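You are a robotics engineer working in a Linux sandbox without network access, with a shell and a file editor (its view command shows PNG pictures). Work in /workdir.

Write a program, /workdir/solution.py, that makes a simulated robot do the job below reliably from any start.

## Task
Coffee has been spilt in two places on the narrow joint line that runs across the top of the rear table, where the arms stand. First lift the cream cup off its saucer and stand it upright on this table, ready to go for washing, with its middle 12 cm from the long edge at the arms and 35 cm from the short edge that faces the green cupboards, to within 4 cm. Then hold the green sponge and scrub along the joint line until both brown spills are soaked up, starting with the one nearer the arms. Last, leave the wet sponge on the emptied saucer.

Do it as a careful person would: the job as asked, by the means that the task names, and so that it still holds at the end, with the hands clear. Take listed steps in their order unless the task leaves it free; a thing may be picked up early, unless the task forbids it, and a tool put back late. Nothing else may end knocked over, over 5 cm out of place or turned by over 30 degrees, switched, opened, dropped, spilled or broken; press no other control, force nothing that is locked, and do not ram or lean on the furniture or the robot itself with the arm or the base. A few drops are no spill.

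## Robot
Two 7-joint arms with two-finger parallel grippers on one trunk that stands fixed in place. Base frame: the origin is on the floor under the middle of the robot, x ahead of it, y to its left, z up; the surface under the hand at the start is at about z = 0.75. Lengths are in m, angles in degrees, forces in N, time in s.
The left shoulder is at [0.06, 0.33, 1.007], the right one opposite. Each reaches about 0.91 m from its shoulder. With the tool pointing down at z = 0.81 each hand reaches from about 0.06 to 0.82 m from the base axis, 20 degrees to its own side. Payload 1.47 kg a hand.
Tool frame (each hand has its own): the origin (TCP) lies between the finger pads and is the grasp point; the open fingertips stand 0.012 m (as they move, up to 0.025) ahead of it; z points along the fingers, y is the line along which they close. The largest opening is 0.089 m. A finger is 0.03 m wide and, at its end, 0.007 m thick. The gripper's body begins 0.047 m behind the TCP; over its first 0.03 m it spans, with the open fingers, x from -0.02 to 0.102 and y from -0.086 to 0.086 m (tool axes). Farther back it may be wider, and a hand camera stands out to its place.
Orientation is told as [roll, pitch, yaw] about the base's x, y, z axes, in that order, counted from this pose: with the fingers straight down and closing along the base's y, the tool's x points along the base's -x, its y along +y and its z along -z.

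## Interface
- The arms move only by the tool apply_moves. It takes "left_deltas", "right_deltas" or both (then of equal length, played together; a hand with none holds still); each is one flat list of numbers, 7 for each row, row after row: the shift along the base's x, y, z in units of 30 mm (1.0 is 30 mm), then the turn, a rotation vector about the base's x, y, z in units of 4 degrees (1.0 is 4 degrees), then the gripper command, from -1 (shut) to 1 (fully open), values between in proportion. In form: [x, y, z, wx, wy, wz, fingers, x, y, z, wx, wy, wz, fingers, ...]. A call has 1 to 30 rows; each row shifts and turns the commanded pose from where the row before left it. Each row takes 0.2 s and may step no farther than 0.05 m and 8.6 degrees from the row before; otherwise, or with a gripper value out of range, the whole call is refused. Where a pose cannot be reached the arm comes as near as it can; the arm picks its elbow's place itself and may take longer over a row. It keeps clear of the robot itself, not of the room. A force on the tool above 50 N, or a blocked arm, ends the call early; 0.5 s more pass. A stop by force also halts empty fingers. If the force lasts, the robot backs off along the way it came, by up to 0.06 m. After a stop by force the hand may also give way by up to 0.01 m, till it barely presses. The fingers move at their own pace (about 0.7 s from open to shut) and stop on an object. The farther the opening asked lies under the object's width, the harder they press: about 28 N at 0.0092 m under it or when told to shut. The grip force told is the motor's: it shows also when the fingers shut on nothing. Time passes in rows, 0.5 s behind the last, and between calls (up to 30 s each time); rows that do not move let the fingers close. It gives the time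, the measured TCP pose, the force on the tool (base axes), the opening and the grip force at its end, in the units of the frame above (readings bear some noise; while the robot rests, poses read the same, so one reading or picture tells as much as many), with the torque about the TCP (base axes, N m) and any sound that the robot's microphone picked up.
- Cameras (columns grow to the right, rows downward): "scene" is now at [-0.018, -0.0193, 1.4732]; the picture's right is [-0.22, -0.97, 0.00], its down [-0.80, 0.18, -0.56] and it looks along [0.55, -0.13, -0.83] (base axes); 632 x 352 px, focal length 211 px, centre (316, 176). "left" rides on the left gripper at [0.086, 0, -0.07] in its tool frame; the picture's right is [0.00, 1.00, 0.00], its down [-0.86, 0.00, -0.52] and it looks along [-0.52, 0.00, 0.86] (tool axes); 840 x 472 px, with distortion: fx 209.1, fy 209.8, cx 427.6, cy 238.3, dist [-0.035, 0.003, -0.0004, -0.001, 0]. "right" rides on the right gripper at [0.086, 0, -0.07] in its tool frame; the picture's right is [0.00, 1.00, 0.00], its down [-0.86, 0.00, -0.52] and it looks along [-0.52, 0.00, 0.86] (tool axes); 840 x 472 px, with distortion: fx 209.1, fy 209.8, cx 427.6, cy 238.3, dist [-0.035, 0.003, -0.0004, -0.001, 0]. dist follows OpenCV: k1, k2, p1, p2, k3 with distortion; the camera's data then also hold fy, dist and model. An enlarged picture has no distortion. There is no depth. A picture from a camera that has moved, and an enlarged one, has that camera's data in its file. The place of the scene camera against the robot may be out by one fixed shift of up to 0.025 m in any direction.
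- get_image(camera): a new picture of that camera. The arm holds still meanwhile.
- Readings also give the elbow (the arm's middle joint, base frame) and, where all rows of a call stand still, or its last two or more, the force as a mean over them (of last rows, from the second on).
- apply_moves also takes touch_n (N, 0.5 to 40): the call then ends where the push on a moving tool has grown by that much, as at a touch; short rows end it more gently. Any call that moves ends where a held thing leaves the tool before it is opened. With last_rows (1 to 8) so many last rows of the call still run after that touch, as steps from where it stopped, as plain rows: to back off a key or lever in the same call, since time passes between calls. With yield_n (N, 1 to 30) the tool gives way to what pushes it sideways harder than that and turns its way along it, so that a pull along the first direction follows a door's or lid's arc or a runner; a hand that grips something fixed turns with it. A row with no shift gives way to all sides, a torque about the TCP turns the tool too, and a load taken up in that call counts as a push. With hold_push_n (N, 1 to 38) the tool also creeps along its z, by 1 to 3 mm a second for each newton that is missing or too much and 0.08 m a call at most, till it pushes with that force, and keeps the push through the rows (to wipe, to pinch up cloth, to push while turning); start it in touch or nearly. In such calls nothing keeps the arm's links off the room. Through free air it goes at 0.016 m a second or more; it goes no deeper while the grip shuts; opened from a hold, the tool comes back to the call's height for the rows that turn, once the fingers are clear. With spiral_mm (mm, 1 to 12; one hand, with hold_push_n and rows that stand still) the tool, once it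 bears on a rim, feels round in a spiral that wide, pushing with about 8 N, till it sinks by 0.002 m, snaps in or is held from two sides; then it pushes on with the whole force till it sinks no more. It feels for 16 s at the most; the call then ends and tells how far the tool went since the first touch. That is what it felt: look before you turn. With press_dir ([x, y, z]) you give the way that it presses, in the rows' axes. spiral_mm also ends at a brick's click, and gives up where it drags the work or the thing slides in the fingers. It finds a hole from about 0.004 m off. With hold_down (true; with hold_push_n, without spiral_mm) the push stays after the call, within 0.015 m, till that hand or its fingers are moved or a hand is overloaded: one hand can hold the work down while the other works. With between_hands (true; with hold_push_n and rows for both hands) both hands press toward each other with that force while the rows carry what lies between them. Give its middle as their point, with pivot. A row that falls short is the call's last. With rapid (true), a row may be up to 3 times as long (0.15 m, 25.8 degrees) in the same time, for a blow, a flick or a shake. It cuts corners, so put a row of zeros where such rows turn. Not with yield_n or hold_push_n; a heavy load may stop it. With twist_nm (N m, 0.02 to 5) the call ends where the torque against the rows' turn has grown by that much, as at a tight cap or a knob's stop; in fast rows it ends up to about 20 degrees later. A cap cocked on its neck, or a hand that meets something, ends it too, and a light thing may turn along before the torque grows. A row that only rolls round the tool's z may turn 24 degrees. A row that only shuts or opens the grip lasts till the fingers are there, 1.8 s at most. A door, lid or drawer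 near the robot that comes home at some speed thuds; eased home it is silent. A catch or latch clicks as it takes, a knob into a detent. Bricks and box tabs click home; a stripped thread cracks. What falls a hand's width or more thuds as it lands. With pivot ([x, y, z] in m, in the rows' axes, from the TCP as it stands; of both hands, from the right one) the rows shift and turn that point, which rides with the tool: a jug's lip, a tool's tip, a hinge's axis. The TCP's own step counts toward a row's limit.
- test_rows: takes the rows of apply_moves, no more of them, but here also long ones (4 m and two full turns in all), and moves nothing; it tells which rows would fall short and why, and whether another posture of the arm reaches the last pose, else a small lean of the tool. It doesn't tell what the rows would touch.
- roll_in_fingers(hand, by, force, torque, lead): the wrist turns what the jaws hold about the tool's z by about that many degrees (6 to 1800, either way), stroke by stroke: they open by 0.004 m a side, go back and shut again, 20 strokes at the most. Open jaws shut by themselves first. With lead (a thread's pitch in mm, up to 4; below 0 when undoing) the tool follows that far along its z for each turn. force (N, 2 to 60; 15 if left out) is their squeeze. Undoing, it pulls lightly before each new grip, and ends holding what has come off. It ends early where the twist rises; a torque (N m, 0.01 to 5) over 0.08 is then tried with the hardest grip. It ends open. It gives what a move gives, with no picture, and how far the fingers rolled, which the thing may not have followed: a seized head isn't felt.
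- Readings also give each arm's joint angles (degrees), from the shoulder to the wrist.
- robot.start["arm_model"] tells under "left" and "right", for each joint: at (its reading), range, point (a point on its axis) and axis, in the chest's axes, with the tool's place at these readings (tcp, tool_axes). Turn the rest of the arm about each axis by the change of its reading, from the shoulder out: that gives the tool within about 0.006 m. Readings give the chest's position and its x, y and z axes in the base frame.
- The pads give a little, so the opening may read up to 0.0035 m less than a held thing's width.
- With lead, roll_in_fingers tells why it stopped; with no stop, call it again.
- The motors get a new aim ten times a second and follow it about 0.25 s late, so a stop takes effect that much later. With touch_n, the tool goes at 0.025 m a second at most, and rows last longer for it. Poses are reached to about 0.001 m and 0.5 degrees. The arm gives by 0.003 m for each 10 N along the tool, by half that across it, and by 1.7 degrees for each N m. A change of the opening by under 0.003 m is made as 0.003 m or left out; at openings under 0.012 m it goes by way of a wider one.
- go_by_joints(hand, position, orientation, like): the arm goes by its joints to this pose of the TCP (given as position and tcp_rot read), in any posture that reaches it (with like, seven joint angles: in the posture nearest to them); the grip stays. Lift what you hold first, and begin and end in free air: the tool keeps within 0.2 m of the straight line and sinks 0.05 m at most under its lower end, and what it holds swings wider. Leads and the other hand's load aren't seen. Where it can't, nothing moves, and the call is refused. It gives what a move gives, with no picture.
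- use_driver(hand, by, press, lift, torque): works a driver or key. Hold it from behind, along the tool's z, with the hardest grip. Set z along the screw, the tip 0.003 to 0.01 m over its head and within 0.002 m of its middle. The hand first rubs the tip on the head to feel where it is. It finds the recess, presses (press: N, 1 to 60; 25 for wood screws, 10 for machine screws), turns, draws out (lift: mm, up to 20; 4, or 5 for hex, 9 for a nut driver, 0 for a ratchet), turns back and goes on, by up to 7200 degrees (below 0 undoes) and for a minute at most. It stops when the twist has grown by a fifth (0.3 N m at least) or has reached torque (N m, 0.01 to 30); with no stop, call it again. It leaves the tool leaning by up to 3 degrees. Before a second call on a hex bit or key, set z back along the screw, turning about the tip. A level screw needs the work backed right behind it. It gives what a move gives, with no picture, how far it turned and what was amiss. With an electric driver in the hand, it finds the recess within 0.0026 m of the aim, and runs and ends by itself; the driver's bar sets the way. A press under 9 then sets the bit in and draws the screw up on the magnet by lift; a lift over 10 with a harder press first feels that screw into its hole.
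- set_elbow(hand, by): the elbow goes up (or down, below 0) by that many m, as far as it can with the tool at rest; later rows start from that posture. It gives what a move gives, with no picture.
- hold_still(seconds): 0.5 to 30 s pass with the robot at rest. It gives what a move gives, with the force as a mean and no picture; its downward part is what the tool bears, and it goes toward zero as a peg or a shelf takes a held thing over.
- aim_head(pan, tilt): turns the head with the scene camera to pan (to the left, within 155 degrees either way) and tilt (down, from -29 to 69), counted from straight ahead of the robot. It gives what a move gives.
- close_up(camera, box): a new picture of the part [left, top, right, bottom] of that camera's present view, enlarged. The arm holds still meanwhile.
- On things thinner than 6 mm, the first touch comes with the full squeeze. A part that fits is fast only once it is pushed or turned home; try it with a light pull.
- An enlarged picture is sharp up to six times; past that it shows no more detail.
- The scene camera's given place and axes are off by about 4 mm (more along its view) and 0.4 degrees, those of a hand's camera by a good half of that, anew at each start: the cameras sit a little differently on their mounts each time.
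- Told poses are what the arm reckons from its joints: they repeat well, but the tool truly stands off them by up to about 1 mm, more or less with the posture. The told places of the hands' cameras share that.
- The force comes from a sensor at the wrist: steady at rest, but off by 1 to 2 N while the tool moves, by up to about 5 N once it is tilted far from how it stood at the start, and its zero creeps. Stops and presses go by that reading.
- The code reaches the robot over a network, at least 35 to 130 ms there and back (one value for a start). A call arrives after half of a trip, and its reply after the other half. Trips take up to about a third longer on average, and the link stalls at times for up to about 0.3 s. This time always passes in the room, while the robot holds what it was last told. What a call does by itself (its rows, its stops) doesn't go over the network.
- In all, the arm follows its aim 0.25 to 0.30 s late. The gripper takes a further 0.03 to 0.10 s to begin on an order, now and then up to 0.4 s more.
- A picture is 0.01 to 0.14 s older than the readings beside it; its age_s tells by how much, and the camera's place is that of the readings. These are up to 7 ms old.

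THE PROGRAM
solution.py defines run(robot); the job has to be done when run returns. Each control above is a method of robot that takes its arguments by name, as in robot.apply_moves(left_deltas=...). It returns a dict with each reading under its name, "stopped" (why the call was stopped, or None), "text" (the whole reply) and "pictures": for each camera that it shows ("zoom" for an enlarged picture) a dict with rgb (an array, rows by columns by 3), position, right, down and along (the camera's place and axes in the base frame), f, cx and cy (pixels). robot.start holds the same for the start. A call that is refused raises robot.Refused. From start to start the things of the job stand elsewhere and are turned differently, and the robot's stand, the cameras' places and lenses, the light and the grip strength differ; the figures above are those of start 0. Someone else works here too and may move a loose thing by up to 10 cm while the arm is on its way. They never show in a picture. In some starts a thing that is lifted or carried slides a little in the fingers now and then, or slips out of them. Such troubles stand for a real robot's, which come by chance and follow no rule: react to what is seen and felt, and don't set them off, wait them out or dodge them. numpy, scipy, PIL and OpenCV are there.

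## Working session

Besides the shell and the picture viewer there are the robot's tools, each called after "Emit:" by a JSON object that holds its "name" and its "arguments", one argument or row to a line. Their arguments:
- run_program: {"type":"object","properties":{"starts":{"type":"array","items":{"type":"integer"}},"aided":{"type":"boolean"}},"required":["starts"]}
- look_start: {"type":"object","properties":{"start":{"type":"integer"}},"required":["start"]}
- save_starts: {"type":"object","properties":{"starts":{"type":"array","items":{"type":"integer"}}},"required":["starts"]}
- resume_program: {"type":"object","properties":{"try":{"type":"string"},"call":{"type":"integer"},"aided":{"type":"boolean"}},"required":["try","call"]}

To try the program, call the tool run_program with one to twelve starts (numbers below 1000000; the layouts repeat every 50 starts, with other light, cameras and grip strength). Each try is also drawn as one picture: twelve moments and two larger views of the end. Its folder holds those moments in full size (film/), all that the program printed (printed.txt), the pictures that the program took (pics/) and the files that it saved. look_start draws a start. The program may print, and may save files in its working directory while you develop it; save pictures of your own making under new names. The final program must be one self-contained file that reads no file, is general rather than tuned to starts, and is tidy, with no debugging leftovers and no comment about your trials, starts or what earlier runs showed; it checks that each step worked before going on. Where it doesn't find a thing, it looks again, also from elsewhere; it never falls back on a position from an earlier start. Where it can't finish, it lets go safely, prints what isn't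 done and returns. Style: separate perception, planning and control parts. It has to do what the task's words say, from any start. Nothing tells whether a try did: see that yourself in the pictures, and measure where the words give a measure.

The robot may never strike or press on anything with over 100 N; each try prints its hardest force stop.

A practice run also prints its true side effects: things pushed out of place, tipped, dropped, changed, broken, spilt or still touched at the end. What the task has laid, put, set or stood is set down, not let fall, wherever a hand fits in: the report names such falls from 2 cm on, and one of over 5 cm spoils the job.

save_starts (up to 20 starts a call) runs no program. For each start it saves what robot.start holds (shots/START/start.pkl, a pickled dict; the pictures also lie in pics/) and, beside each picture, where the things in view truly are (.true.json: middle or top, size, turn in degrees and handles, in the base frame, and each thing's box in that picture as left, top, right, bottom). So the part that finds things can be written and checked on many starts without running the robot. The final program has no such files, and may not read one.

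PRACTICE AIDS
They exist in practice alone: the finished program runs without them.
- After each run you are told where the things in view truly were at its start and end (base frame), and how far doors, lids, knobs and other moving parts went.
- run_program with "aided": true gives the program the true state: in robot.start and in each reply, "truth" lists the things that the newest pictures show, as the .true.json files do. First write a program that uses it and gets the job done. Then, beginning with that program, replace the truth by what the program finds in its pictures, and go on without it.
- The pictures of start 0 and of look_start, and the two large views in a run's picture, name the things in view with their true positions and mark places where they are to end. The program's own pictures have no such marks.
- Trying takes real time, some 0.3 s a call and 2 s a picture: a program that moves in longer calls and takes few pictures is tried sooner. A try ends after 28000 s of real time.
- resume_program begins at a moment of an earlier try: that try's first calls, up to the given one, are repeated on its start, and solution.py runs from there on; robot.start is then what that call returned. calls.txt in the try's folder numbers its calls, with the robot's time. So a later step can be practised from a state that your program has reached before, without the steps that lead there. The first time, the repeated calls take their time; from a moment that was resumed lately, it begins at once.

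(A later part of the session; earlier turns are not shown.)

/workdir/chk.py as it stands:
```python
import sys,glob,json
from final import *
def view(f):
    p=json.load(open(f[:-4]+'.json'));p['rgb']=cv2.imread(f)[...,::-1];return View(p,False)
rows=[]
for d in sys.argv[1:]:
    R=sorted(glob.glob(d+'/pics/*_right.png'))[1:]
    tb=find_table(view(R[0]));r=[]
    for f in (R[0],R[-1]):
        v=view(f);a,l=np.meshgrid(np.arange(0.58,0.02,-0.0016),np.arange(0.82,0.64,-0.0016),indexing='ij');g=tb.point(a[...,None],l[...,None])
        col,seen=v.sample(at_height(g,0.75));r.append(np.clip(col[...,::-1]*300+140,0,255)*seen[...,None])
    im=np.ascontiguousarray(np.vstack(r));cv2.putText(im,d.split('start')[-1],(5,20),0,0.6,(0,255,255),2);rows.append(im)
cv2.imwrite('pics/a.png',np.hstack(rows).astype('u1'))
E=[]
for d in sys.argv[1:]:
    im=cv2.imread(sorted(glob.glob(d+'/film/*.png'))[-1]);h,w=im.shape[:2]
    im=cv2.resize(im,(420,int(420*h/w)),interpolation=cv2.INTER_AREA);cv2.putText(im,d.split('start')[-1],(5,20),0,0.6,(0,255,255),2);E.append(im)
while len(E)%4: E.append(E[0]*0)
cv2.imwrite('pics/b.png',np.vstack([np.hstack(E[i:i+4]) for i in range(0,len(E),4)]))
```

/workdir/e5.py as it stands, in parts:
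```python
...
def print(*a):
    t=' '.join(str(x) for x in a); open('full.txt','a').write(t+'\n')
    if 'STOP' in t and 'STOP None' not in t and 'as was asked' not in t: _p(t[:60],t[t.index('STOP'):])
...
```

View /workdir/pics/a.png

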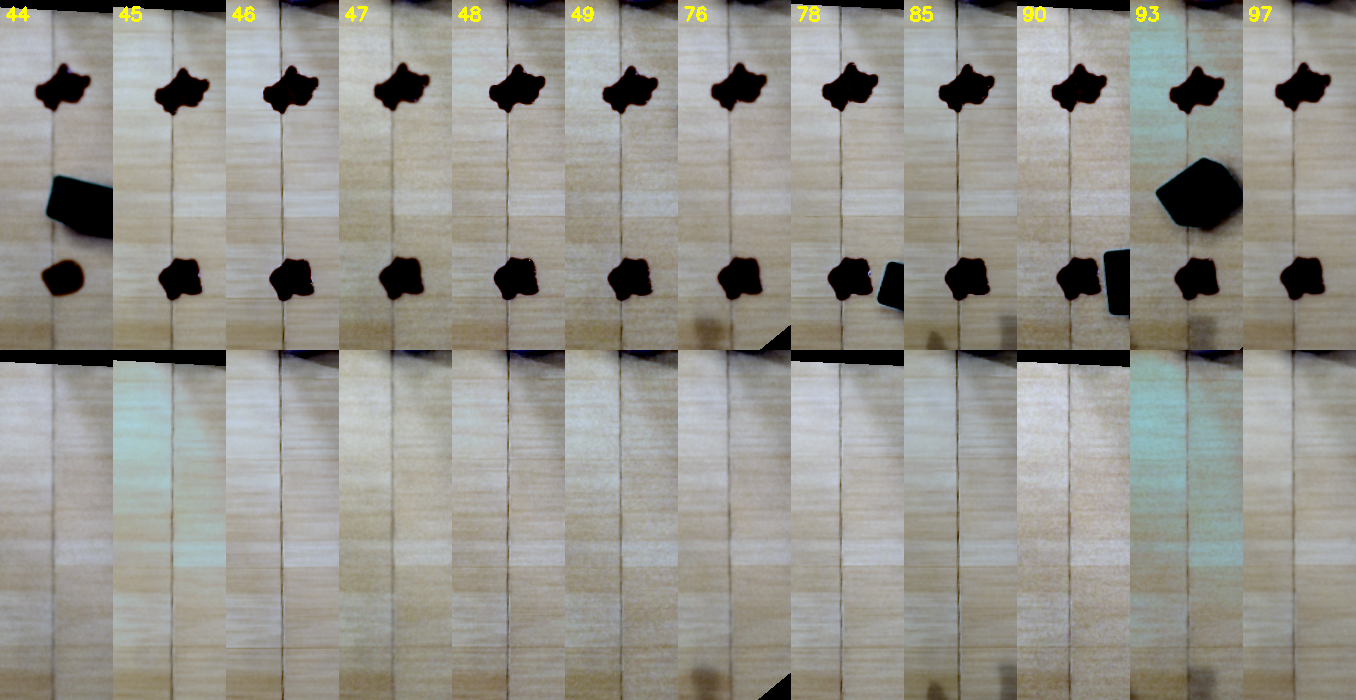

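View /workdir/pics/b.png

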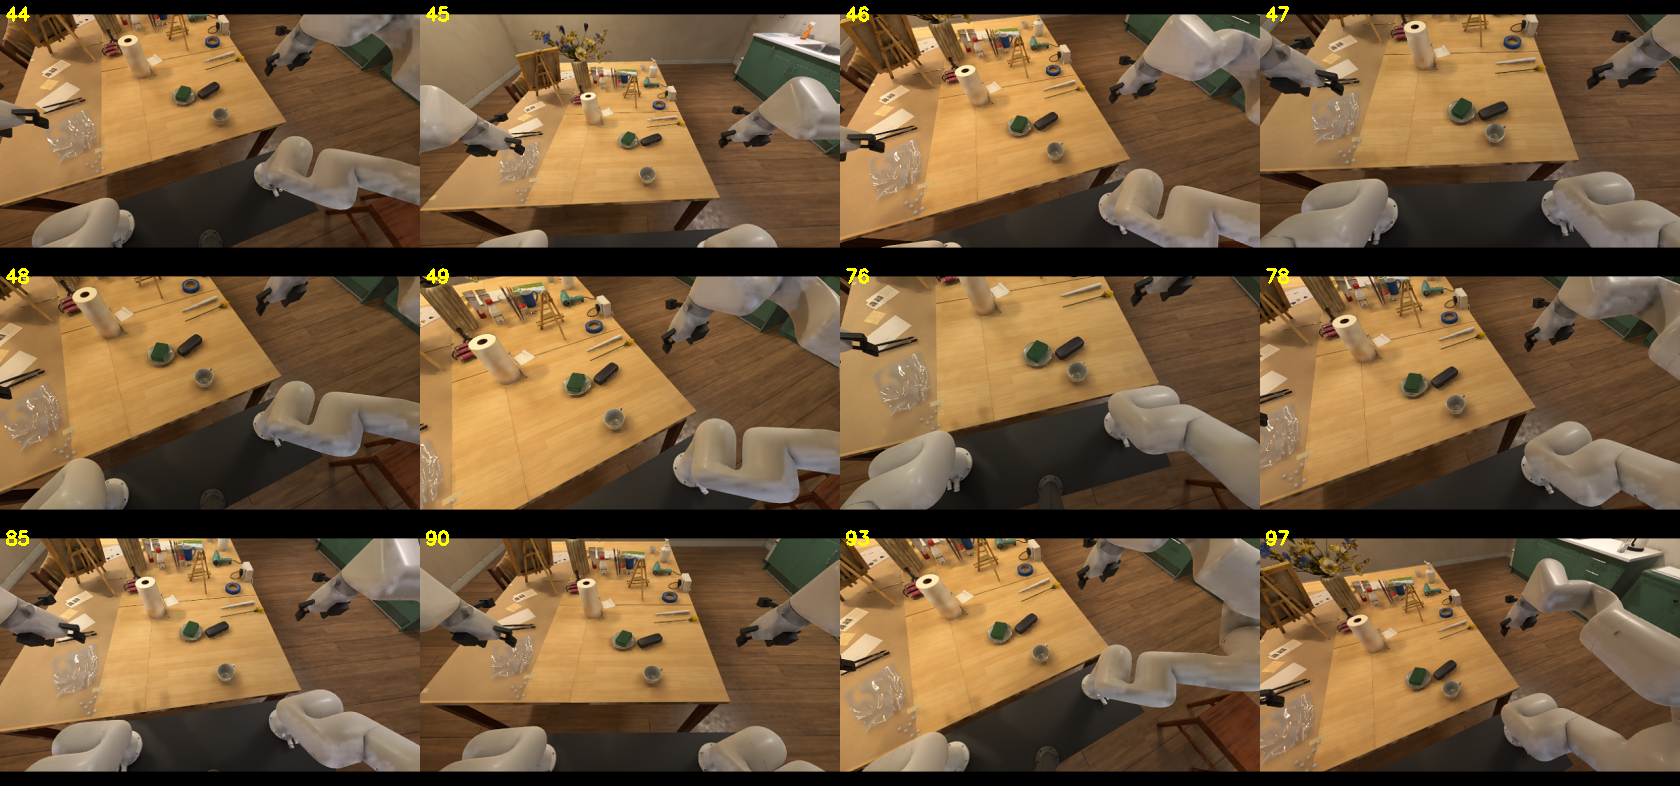

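View /workdir/runs/028_start97/film.png

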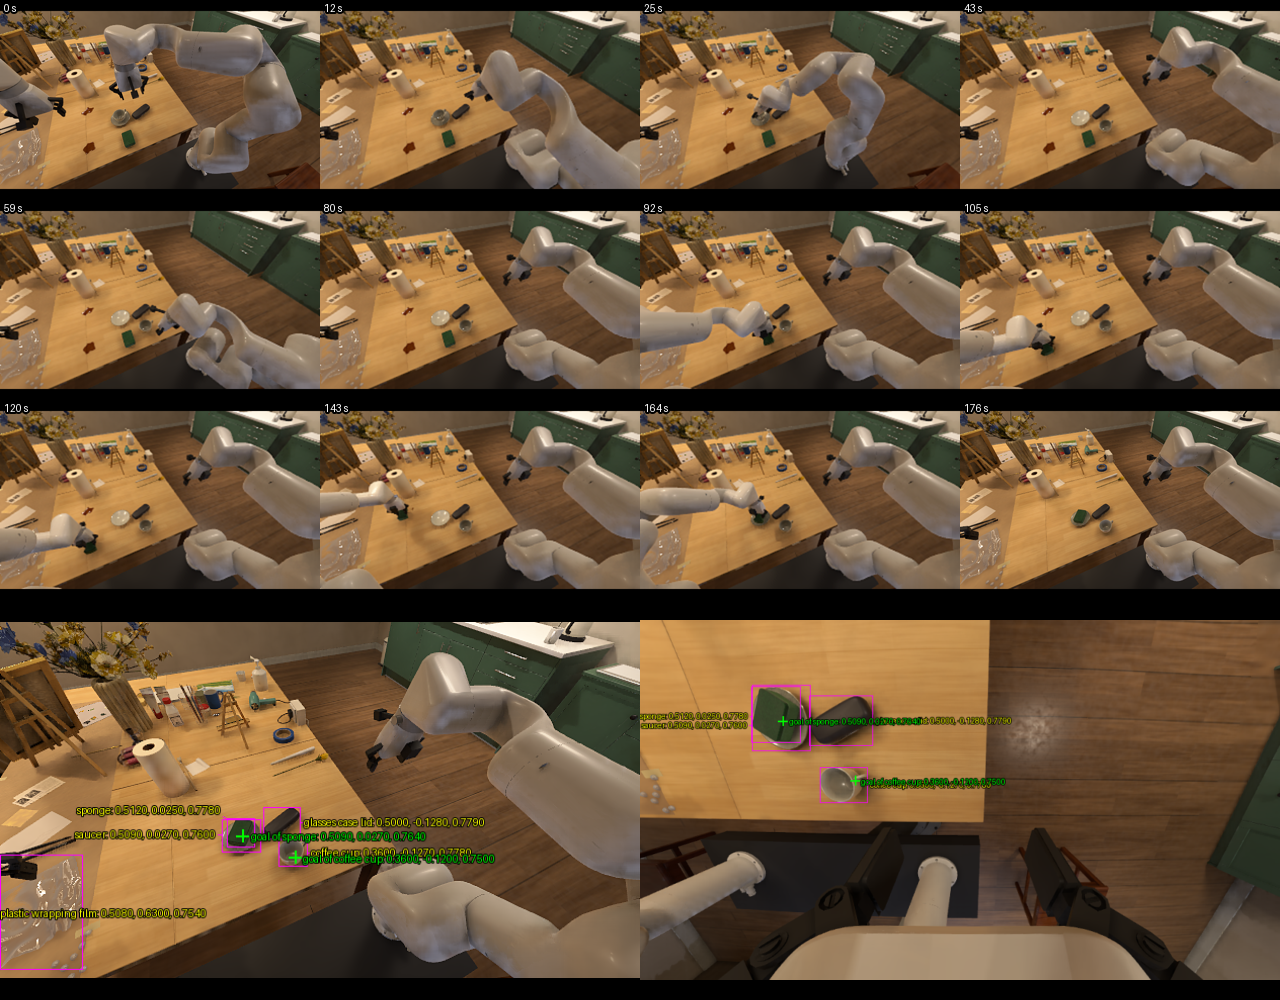

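Emit:
{"name": "run_program", "arguments": {
  "starts": [200,203,206,209,212,215,218,221,224,227,230,233]
}}

```text
start 200: the program ran to its end; ended at 144 s after 75 calls; force stops 0; side effects: none; picture: runs/029_start200/film.png
truly, at the start (base frame, m): coffee cup middle [0.554, -0.083, 0.783], turned -55.0 degrees; rear table top [0.557, 0.15, 0.75], turned 90.0 degrees; sponge middle [0.441, 0.185, 0.766]; saucer middle [0.547, -0.073, 0.76], turned 90.0 degrees; glasses case lid middle [0.538, -0.228, 0.779], turned to -0.0 degrees (shut 0.0, open 95.0); glasses case middle [0.538, -0.228, 0.759], turned 114.0 degrees; kitchen roll middle [0.819, 0.139, 0.862], turned 90.0 degrees; plastic wrapping film middle [0.458, 0.53, 0.754], its own corners [[0.619, 0.476, 0.758], [0.542, 0.68, 0.754], [0.304, 0.574, 0.762], [0.375, 0.421, 0.782]], 90% lying open
truly, at the end (base frame, m): coffee cup middle [0.317, -0.23, 0.778], turned -55.0 degrees; rear table top [0.557, 0.15, 0.75], turned 90.0 degrees; sponge middle [0.548, -0.075, 0.778]; saucer middle [0.547, -0.073, 0.76], turned 90.0 degrees; plastic wrapping film middle [0.458, 0.53, 0.754], its own corners [[0.619, 0.476, 0.758], [0.542, 0.68, 0.754], [0.304, 0.574, 0.762], [0.375, 0.421, 0.782]], 90% lying open; glasses case lid middle [0.538, -0.228, 0.779], turned to -0.0 degrees (shut 0.0, open 95.0); glasses case middle [0.538, -0.228, 0.759], turned 114.0 degrees
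truly, parts that move: glasses case lid turns from 0 (shut) to 95 (open) degrees: -0 at the start, -0 to -0 on the way, -0 at the end
Done: the cup is at its place, both spills are soaked up and the sponge is on the saucer.

start 203: the program ran to its end; ended at 154 s after 76 calls; force stops 0; side effects: none; picture: runs/029_start203/film.png
truly, at the start (base frame, m): coffee cup middle [0.693, -0.082, 0.783], turned -55.0 degrees; rear table top [0.607, 0.15, 0.75], turned 90.0 degrees; sponge middle [0.501, 0.17, 0.766]; saucer middle [0.686, -0.073, 0.76], turned 90.0 degrees; glasses case lid middle [0.678, -0.228, 0.779], turned to -0.0 degrees (shut 0.0, open 95.0); glasses case middle [0.678, -0.228, 0.759], turned 114.0 degrees
truly, at the end (base frame, m): coffee cup middle [0.369, -0.231, 0.778], turned -55.0 degrees; rear table top [0.607, 0.15, 0.75], turned 90.0 degrees; sponge middle [0.687, -0.073, 0.778]; saucer middle [0.686, -0.073, 0.76], turned 90.0 degrees; plastic wrapping film middle [0.508, 0.53, 0.754], its own corners [[0.669, 0.476, 0.758], [0.592, 0.68, 0.754], [0.354, 0.574, 0.762], [0.425, 0.421, 0.782]], 90% lying open
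truly, parts that move: glasses case lid turns from 0 (shut) to 95 (open) degrees: -0 at the start, -0 to -0 on the way, -0 at the end; small easel prop leg turns from 0 (shut) to 39 (open) degrees: 38.9 at the start, 38.9 to 38.9 on the way, 38.9 at the end
Done: the cup is at its place, both spills are soaked up and the sponge is on the saucer.

start 206: the program ran to its end; ended at 152 s after 75 calls; force stops 0; side effects: none; picture: runs/029_start206/film.png
truly, at the start (base frame, m): coffee cup middle [0.701, -0.032, 0.783], turned -55.0 degrees; rear table top [0.607, 0.2, 0.75], turned 90.0 degrees; sponge middle [0.527, -0.075, 0.766]; saucer middle [0.694, -0.023, 0.76], turned 90.0 degrees; glasses case lid middle [0.685, -0.178, 0.779], turned to -0.0 degrees (shut 0.0, open 95.0); glass pebble middle [0.275, 0.435, 0.753], turned -110.0 degrees; glasses case middle [0.685, -0.178, 0.759], turned 114.0 degrees
truly, at the end (base frame, m): coffee cup middle [0.367, -0.18, 0.778], turned -55.0 degrees; rear table top [0.607, 0.2, 0.75], turned 90.0 degrees; sponge middle [0.697, -0.024, 0.778]; saucer middle [0.694, -0.023, 0.76], turned 90.0 degrees; plastic wrapping film middle [0.508, 0.58, 0.754], its own corners [[0.669, 0.526, 0.758], [0.592, 0.73, 0.754], [0.354, 0.624, 0.762], [0.425, 0.471, 0.782]], 90% lying open
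truly, parts that move: glasses case lid turns from 0 (shut) to 95 (open) degrees: -0 at the start, -0 to -0 on the way, -0 at the end; small easel prop leg turns from 0 (shut) to 39 (open) degrees: 38.9 at the start, 38.9 to 38.9 on the way, 38.9 at the end
Done: the cup is at its place, both spills are soaked up and the sponge is on the saucer.

start 209: the program ran to its end; ended at 150 s after 77 calls; force stops 0; side effects: none; picture: runs/029_start209/film.png
truly, at the start (base frame, m): coffee cup middle [0.569, -0.033, 0.783], turned -55.0 degrees; rear table top [0.607, 0.2, 0.75], turned 90.0 degrees; sponge middle [0.398, 0.015, 0.766]; saucer middle [0.562, -0.023, 0.76], turned 90.0 degrees; glasses case lid middle [0.554, -0.178, 0.779], turned to -0.0 degrees (shut 0.0, open 95.0); glasses case middle [0.554, -0.178, 0.759], turned 114.0 degrees
truly, at the end (base frame, m): coffee cup middle [0.367, -0.183, 0.778], turned -52.0 degrees; rear table top [0.607, 0.2, 0.75], turned 90.0 degrees; sponge middle [0.564, -0.024, 0.778]; saucer middle [0.562, -0.023, 0.76], turned 90.0 degrees; plastic wrapping film middle [0.508, 0.58, 0.754], its own corners [[0.669, 0.526, 0.758], [0.592, 0.73, 0.754], [0.354, 0.624, 0.762], [0.425, 0.471, 0.782]], 90% lying open; glasses case lid middle [0.554, -0.178, 0.779], turned to -0.0 degrees (shut 0.0, open 95.0); glasses case middle [0.554, -0.178, 0.759], turned 114.0 degrees
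truly, parts that move: glasses case lid turns from 0 (shut) to 95 (open) degrees: -0 at the start, -0 to -0 on the way, -0 at the end
Done: the cup is at its place, both spills are soaked up and the sponge is on the saucer.

start 212: the program ran to its end; ended at 143 s after 76 calls; force stops 0; side effects: none; picture: runs/029_start212/film.png
truly, at the start (base frame, m): coffee cup middle [0.598, -0.089, 0.783], turned -55.0 degrees; rear table top [0.557, 0.2, 0.75], turned 90.0 degrees; sponge middle [0.549, 0.074, 0.766]; saucer middle [0.591, -0.079, 0.76], turned 90.0 degrees; glasses case lid middle [0.583, -0.233, 0.779], turned to -0.0 degrees (shut 0.0, open 95.0); glass pebble middle [0.289, 0.449, 0.753], turned 130.0 degrees; glasses case middle [0.583, -0.233, 0.759], turned 114.0 degrees; kitchen roll middle [0.819, 0.189, 0.862], turned 90.0 degrees; glass pebble middle [0.225, 0.435, 0.753], turned -110.0 degrees; plastic wrapping film middle [0.458, 0.58, 0.754], its own corners [[0.619, 0.526, 0.758], [0.542, 0.73, 0.754], [0.304, 0.624, 0.762], [0.375, 0.471, 0.782]], 90% lying open
truly, at the end (base frame, m): coffee cup middle [0.321, -0.176, 0.778], turned -55.0 degrees; rear table top [0.557, 0.2, 0.75], turned 90.0 degrees; sponge middle [0.594, -0.082, 0.778]; saucer middle [0.591, -0.079, 0.76], turned 90.0 degrees; plastic wrapping film middle [0.458, 0.58, 0.754], its own corners [[0.619, 0.526, 0.758], [0.542, 0.73, 0.754], [0.304, 0.624, 0.762], [0.375, 0.471, 0.782]], 90% lying open; glasses case lid middle [0.583, -0.233, 0.779], turned to -0.0 degrees (shut 0.0, open 95.0); glasses case middle [0.583, -0.233, 0.759], turned 114.0 degrees
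truly, parts that move: glasses case lid turns from 0 (shut) to 95 (open) degrees: -0 at the start, -0 to -0 on the way, -0 at the end; small easel prop leg turns from 0 (shut) to 39 (open) degrees: 38.9 at the start, 38.9 to 38.9 on the way, 38.9 at the end
Done: the cup is at its place, both spills are soaked up and the sponge is on the saucer.

start 215: the program ran to its end; ended at 146 s after 74 calls; force stops 0; side effects: none; picture: runs/029_start215/film.png
truly, at the start (base frame, m): coffee cup middle [0.533, -0.033, 0.783], turned -55.0 degrees; rear table top [0.607, 0.2, 0.75], turned 90.0 degrees; sponge middle [0.331, -0.009, 0.766]; saucer middle [0.526, -0.023, 0.76], turned 90.0 degrees; glasses case lid middle [0.517, -0.178, 0.779], turned to -0.0 degrees (shut 0.0, open 95.0); glasses case middle [0.517, -0.178, 0.759], turned 114.0 degrees
truly, at the end (base frame, m): coffee cup middle [0.371, -0.179, 0.778], turned -55.0 degrees; rear table top [0.607, 0.2, 0.75], turned 90.0 degrees; sponge middle [0.529, -0.025, 0.778]; saucer middle [0.526, -0.023, 0.76], turned 90.0 degrees; plastic wrapping film middle [0.508, 0.58, 0.754], its own corners [[0.67, 0.526, 0.758], [0.592, 0.729, 0.754], [0.354, 0.624, 0.762], [0.425, 0.471, 0.782]], 90% lying open; glasses case lid middle [0.517, -0.178, 0.779], turned to -0.0 degrees (shut 0.0, open 95.0); glasses case middle [0.517, -0.178, 0.759], turned 114.0 degrees
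truly, parts that move: glasses case lid turns from 0 (shut) to 95 (open) degrees: -0 at the start, -0 to -0 on the way, -0 at the end
Done: the cup is at its place, both spills are soaked up and the sponge is on the saucer.

start 218: the program ran to its end; ended at 159 s after 77 calls; force stops 0; side effects: none; picture: runs/029_start218/film.png
truly, at the start (base frame, m): coffee cup middle [0.698, -0.122, 0.783], turned -55.0 degrees; rear table top [0.657, 0.15, 0.75], turned 90.0 degrees; sponge middle [0.378, -0.018, 0.766]; saucer middle [0.691, -0.113, 0.76], turned 90.0 degrees; glasses case lid middle [0.683, -0.267, 0.779], turned to -0.0 degrees (shut 0.0, open 95.0); glasses case middle [0.683, -0.267, 0.759], turned 114.0 degrees
truly, at the end (base frame, m): coffee cup middle [0.42, -0.231, 0.778], turned -55.0 degrees; rear table top [0.657, 0.15, 0.75], turned 90.0 degrees; sponge middle [0.692, -0.113, 0.778]; saucer middle [0.691, -0.113, 0.76], turned 90.0 degrees; plastic wrapping film middle [0.558, 0.53, 0.754], its own corners [[0.719, 0.476, 0.758], [0.642, 0.68, 0.754], [0.404, 0.574, 0.762], [0.475, 0.421, 0.782]], 90% lying open
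truly, parts that move: glasses case lid turns from 0 (shut) to 95 (open) degrees: -0 at the start, -0 to -0 on the way, -0 at the end; small easel prop leg turns from 0 (shut) to 39 (open) degrees: 38.9 at the start, 38.9 to 38.9 on the way, 38.9 at the end
Done: the cup is at its place, both spills are soaked up and the sponge is on the saucer.

start 221: the program ran to its end; ended at 153 s after 75 calls; force stops 0; side effects: none; picture: runs/029_start221/film.png
truly, at the start (base frame, m): coffee cup middle [0.666, -0.033, 0.783], turned -55.0 degrees; rear table top [0.657, 0.2, 0.75], turned 90.0 degrees; sponge middle [0.453, -0.008, 0.766]; saucer middle [0.659, -0.023, 0.76], turned 90.0 degrees; glasses case lid middle [0.651, -0.178, 0.779], turned to -0.0 degrees (shut 0.0, open 95.0); glasses case middle [0.651, -0.178, 0.759], turned 114.0 degrees; plastic wrapping film middle [0.558, 0.58, 0.754], its own corners [[0.719, 0.526, 0.758], [0.642, 0.73, 0.754], [0.404, 0.624, 0.762], [0.475, 0.471, 0.782]], 90% lying open; silk tulip middle [0.845, -0.362, 0.762], turned -88.0 degrees; dinner candle middle [0.92, -0.35, 0.761], turned 96.0 degrees; kitchen roll middle [0.919, 0.189, 0.862], turned 90.0 degrees
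truly, at the end (base frame, m): coffee cup middle [0.421, -0.174, 0.778], turned -55.0 degrees; rear table top [0.657, 0.2, 0.75], turned 90.0 degrees; sponge middle [0.665, -0.024, 0.778]; saucer middle [0.659, -0.023, 0.76], turned 90.0 degrees; plastic wrapping film middle [0.558, 0.58, 0.754], its own corners [[0.719, 0.526, 0.758], [0.642, 0.73, 0.754], [0.404, 0.624, 0.762], [0.475, 0.471, 0.782]], 90% lying open
truly, parts that move: glasses case lid turns from 0 (shut) to 95 (open) degrees: -0 at the start, -0 to -0 on the way, -0 at the end
Done: the cup is at its place, both spills are soaked up and the sponge is on the saucer.

start 224: the program ran to its end; ended at 146 s after 77 calls; force stops 0; side effects: none; picture: runs/029_start224/film.png
truly, at the start (base frame, m): coffee cup middle [0.698, -0.085, 0.783], turned -55.0 degrees; rear table top [0.657, 0.2, 0.75], turned 90.0 degrees; sponge middle [0.386, -0.024, 0.766]; saucer middle [0.691, -0.076, 0.76], turned 90.0 degrees; glasses case lid middle [0.683, -0.231, 0.779], turned to -0.0 degrees (shut 0.0, open 95.0); glass pebble middle [0.325, 0.435, 0.753], turned -110.0 degrees; glasses case middle [0.683, -0.231, 0.759], turned 114.0 degrees
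truly, at the end (base frame, m): coffee cup middle [0.42, -0.175, 0.778], turned -55.0 degrees; rear table top [0.657, 0.2, 0.75], turned 90.0 degrees; sponge middle [0.694, -0.078, 0.778]; saucer middle [0.691, -0.076, 0.76], turned 90.0 degrees; plastic wrapping film middle [0.558, 0.58, 0.754], its own corners [[0.719, 0.526, 0.758], [0.642, 0.73, 0.754], [0.404, 0.624, 0.762], [0.475, 0.471, 0.782]], 90% lying open
truly, parts that move: glasses case lid turns from 0 (shut) to 95 (open) degrees: -0 at the start, -0 to -0 on the way, -0 at the end; small easel prop leg turns from 0 (shut) to 39 (open) degrees: 38.9 at the start, 38.9 to 38.9 on the way, 38.9 at the end
Done: the cup is at its place, both spills are soaked up and the sponge is on the saucer.

start 227: the program ran to its end; ended at 156 s after 81 calls; force stops 0; side effects: none; picture: runs/029_start227/film.png
truly, at the start (base frame, m): coffee cup middle [0.598, -0.073, 0.783], turned -55.0 degrees; rear table top [0.557, 0.2, 0.75], turned 90.0 degrees; sponge middle [0.461, -0.234, 0.766]; saucer middle [0.591, -0.063, 0.76], turned 90.0 degrees; glasses case lid middle [0.583, -0.217, 0.779], turned to -0.0 degrees (shut 0.0, open 95.0); glasses case middle [0.583, -0.217, 0.759], turned 114.0 degrees
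truly, at the end (base frame, m): coffee cup middle [0.318, -0.176, 0.778], turned -54.0 degrees; rear table top [0.557, 0.2, 0.75], turned 90.0 degrees; sponge middle [0.595, -0.064, 0.778]; saucer middle [0.591, -0.063, 0.76], turned 90.0 degrees; plastic wrapping film middle [0.458, 0.58, 0.754], its own corners [[0.619, 0.526, 0.758], [0.542, 0.73, 0.754], [0.304, 0.624, 0.762], [0.375, 0.471, 0.782]], 90% lying open; glasses case lid middle [0.583, -0.217, 0.779], turned to -0.0 degrees (shut 0.0, open 95.0); glasses case middle [0.583, -0.217, 0.759], turned 114.0 degrees
truly, parts that move: glasses case lid turns from 0 (shut) to 95 (open) degrees: -0 at the start, -0 to -0 on the way, -0 at the end; small easel prop leg turns from 0 (shut) to 39 (open) degrees: 38.9 at the start, 38.9 to 38.9 on the way, 38.9 at the end
Done: the cup is at its place, both spills are soaked up and the sponge is on the saucer.

start 230: the program ran to its end; ended at 149 s after 76 calls; force stops 0; side effects: none; picture: runs/029_start230/film.png
truly, at the start (base frame, m): coffee cup middle [0.605, -0.033, 0.783], turned -55.0 degrees; rear table top [0.607, 0.2, 0.75], turned 90.0 degrees; sponge middle [0.444, 0.018, 0.766]; saucer middle [0.598, -0.023, 0.76], turned 90.0 degrees; glasses case lid middle [0.589, -0.178, 0.779], turned to -0.0 degrees (shut 0.0, open 95.0); glasses case middle [0.589, -0.178, 0.759], turned 114.0 degrees
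truly, at the end (base frame, m): coffee cup middle [0.367, -0.181, 0.778], turned -55.0 degrees; rear table top [0.607, 0.2, 0.75], turned 90.0 degrees; sponge middle [0.601, -0.024, 0.778]; saucer middle [0.598, -0.023, 0.76], turned 90.0 degrees; plastic wrapping film middle [0.508, 0.58, 0.754], its own corners [[0.669, 0.526, 0.758], [0.592, 0.73, 0.754], [0.354, 0.624, 0.762], [0.425, 0.471, 0.782]], 90% lying open; glasses case lid middle [0.589, -0.178, 0.779], turned to -0.0 degrees (shut 0.0, open 95.0)
truly, parts that move: glasses case lid turns from 0 (shut) to 95 (open) degrees: -0 at the start, -0 to -0 on the way, -0 at the end
Done: the cup is at its place, both spills are soaked up and the sponge is on the saucer.

start 233: the program ran to its end; ended at 145 s after 76 calls; force stops 0; side effects: none; picture: runs/029_start233/film.png
truly, at the start (base frame, m): coffee cup middle [0.698, -0.11, 0.783], turned -55.0 degrees; rear table top [0.657, 0.2, 0.75], turned 90.0 degrees; sponge middle [0.569, 0.169, 0.766]; saucer middle [0.691, -0.101, 0.76], turned 90.0 degrees
truly, at the end (base frame, m): coffee cup middle [0.419, -0.174, 0.778], turned -55.0 degrees; rear table top [0.657, 0.2, 0.75], turned 90.0 degrees; sponge middle [0.691, -0.1, 0.778]; saucer middle [0.691, -0.101, 0.76], turned 90.0 degrees; plastic wrapping film middle [0.558, 0.58, 0.754], its own corners [[0.719, 0.526, 0.758], [0.642, 0.73, 0.754], [0.404, 0.624, 0.762], [0.475, 0.471, 0.782]], 90% lying open
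truly, parts that move: glasses case lid turns from 0 (shut) to 95 (open) degrees: -0 at the start, -0 to -0 on the way, -0 at the end; small easel prop leg turns from 0 (shut) to 39 (open) degrees: 38.9 at the start, 38.9 to 38.9 on the way, 38.9 at the end
Done: the cup is at its place, both spills are soaked up and the sponge is on the saucer.
```

```bash
cd /workdir && python3 chk.py runs/029_start* && python3 - <<'E'
import numpy as np
# start: cup end, table top, sponge end, saucer end (from the tries' true positions)
d={44:((.418,-.231),(.657,.15),(.636,-.075),(.635,-.073)),45:((.419,-.123),(.657,.25),(.693,-.026),(.691,-.025)),
46:((.371,-.174),(.607,.2),(.589,-.026),(.587,-.023)),47:((.37,-.127),(.607,.25),(.513,.024),(.509,.027)),
48:((.367,-.173),(.607,.2),(.596,-.023),(.595,-.023)),49:((.369,-.178),(.607,.2),(.642,-.098),(.641,-.099)),
85:((.32,-.13),(.557,.25),(.626,.025),(.622,.027)),76:((.317,-.227),(.557,.15),(.462,-.075),(.461,-.073)),
78:((.418,-.133),(.657,.25),(.612,.026),(.608,.027)),90:((.419,-.127),(.657,.25),(.664,.023),(.663,.027)),
93:((.317,-.175),(.557,.2),(.548,-.025),(.545,-.023)),97:((.36,-.127),(.607,.25),(.512,.025),(.509,.027)),
200:((.317,-.23),(.557,.15),(.548,-.075),(.547,-.073)),203:((.369,-.231),(.607,.15),(.687,-.073),(.686,-.073)),
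206:((.367,-.18),(.607,.2),(.697,-.024),(.694,-.023)),209:((.367,-.183),(.607,.2),(.564,-.024),(.562,-.023)),
212:((.321,-.176),(.557,.2),(.594,-.082),(.591,-.079)),215:((.371,-.179),(.607,.2),(.529,-.025),(.526,-.023)),
218:((.42,-.231),(.657,.15),(.692,-.113),(.691,-.113)),221:((.421,-.174),(.657,.2),(.665,-.024),(.659,-.023)),
224:((.42,-.175),(.657,.2),(.694,-.078),(.691,-.076)),227:((.318,-.176),(.557,.2),(.595,-.064),(.591,-.063)),
230:((.367,-.181),(.607,.2),(.601,-.024),(.598,-.023)),233:((.419,-.174),(.657,.2),(.691,-.1),(.691,-.101))}
c=[np.hypot(v[0][0]-v[1][0]+.247,v[0][1]-v[1][1]+.37) for v in d.values()]
s=[np.hypot(*np.subtract(v[2],v[3])) for v in d.values()]
print(len(d),"cup max cm",round(100*max(c),2),"sponge max cm",round(100*max(s),2))
E
cmp solution.py runs/029_start233/solution.py && echo same
```

```text
24 cup max cm 1.53 sponge max cm 0.61
same
```

View /workdir/pics/a.png

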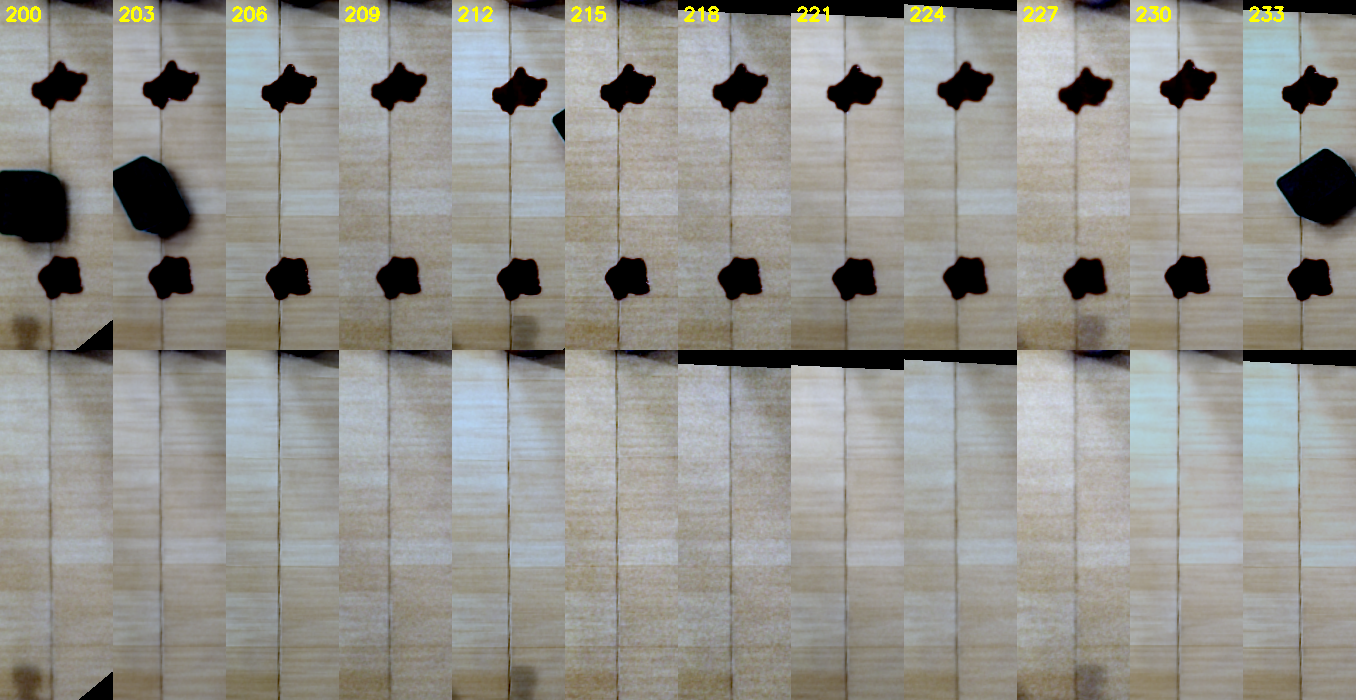

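View /workdir/pics/b.png

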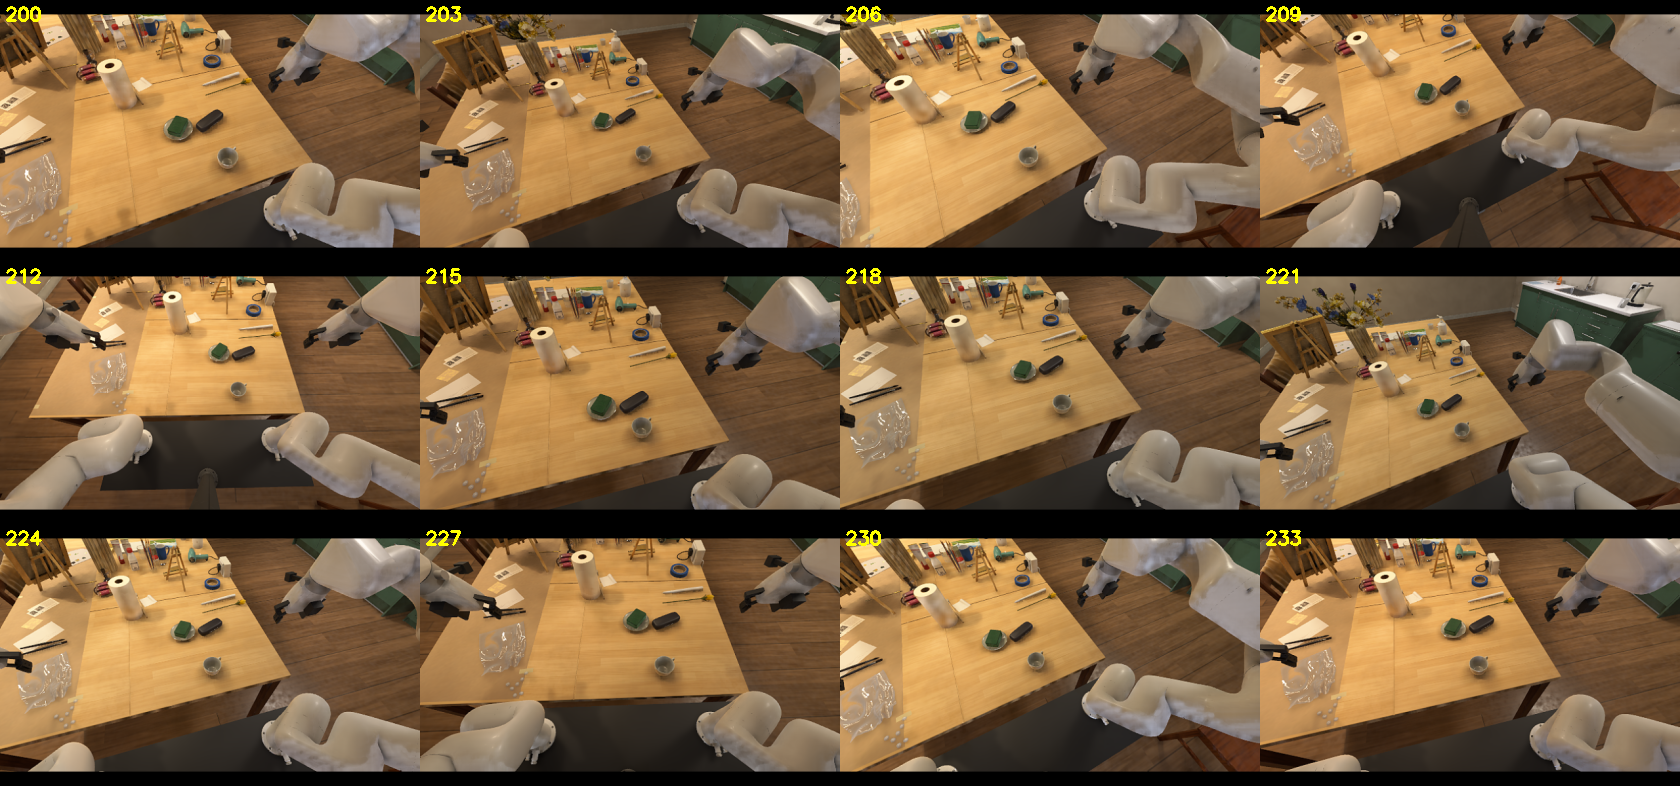

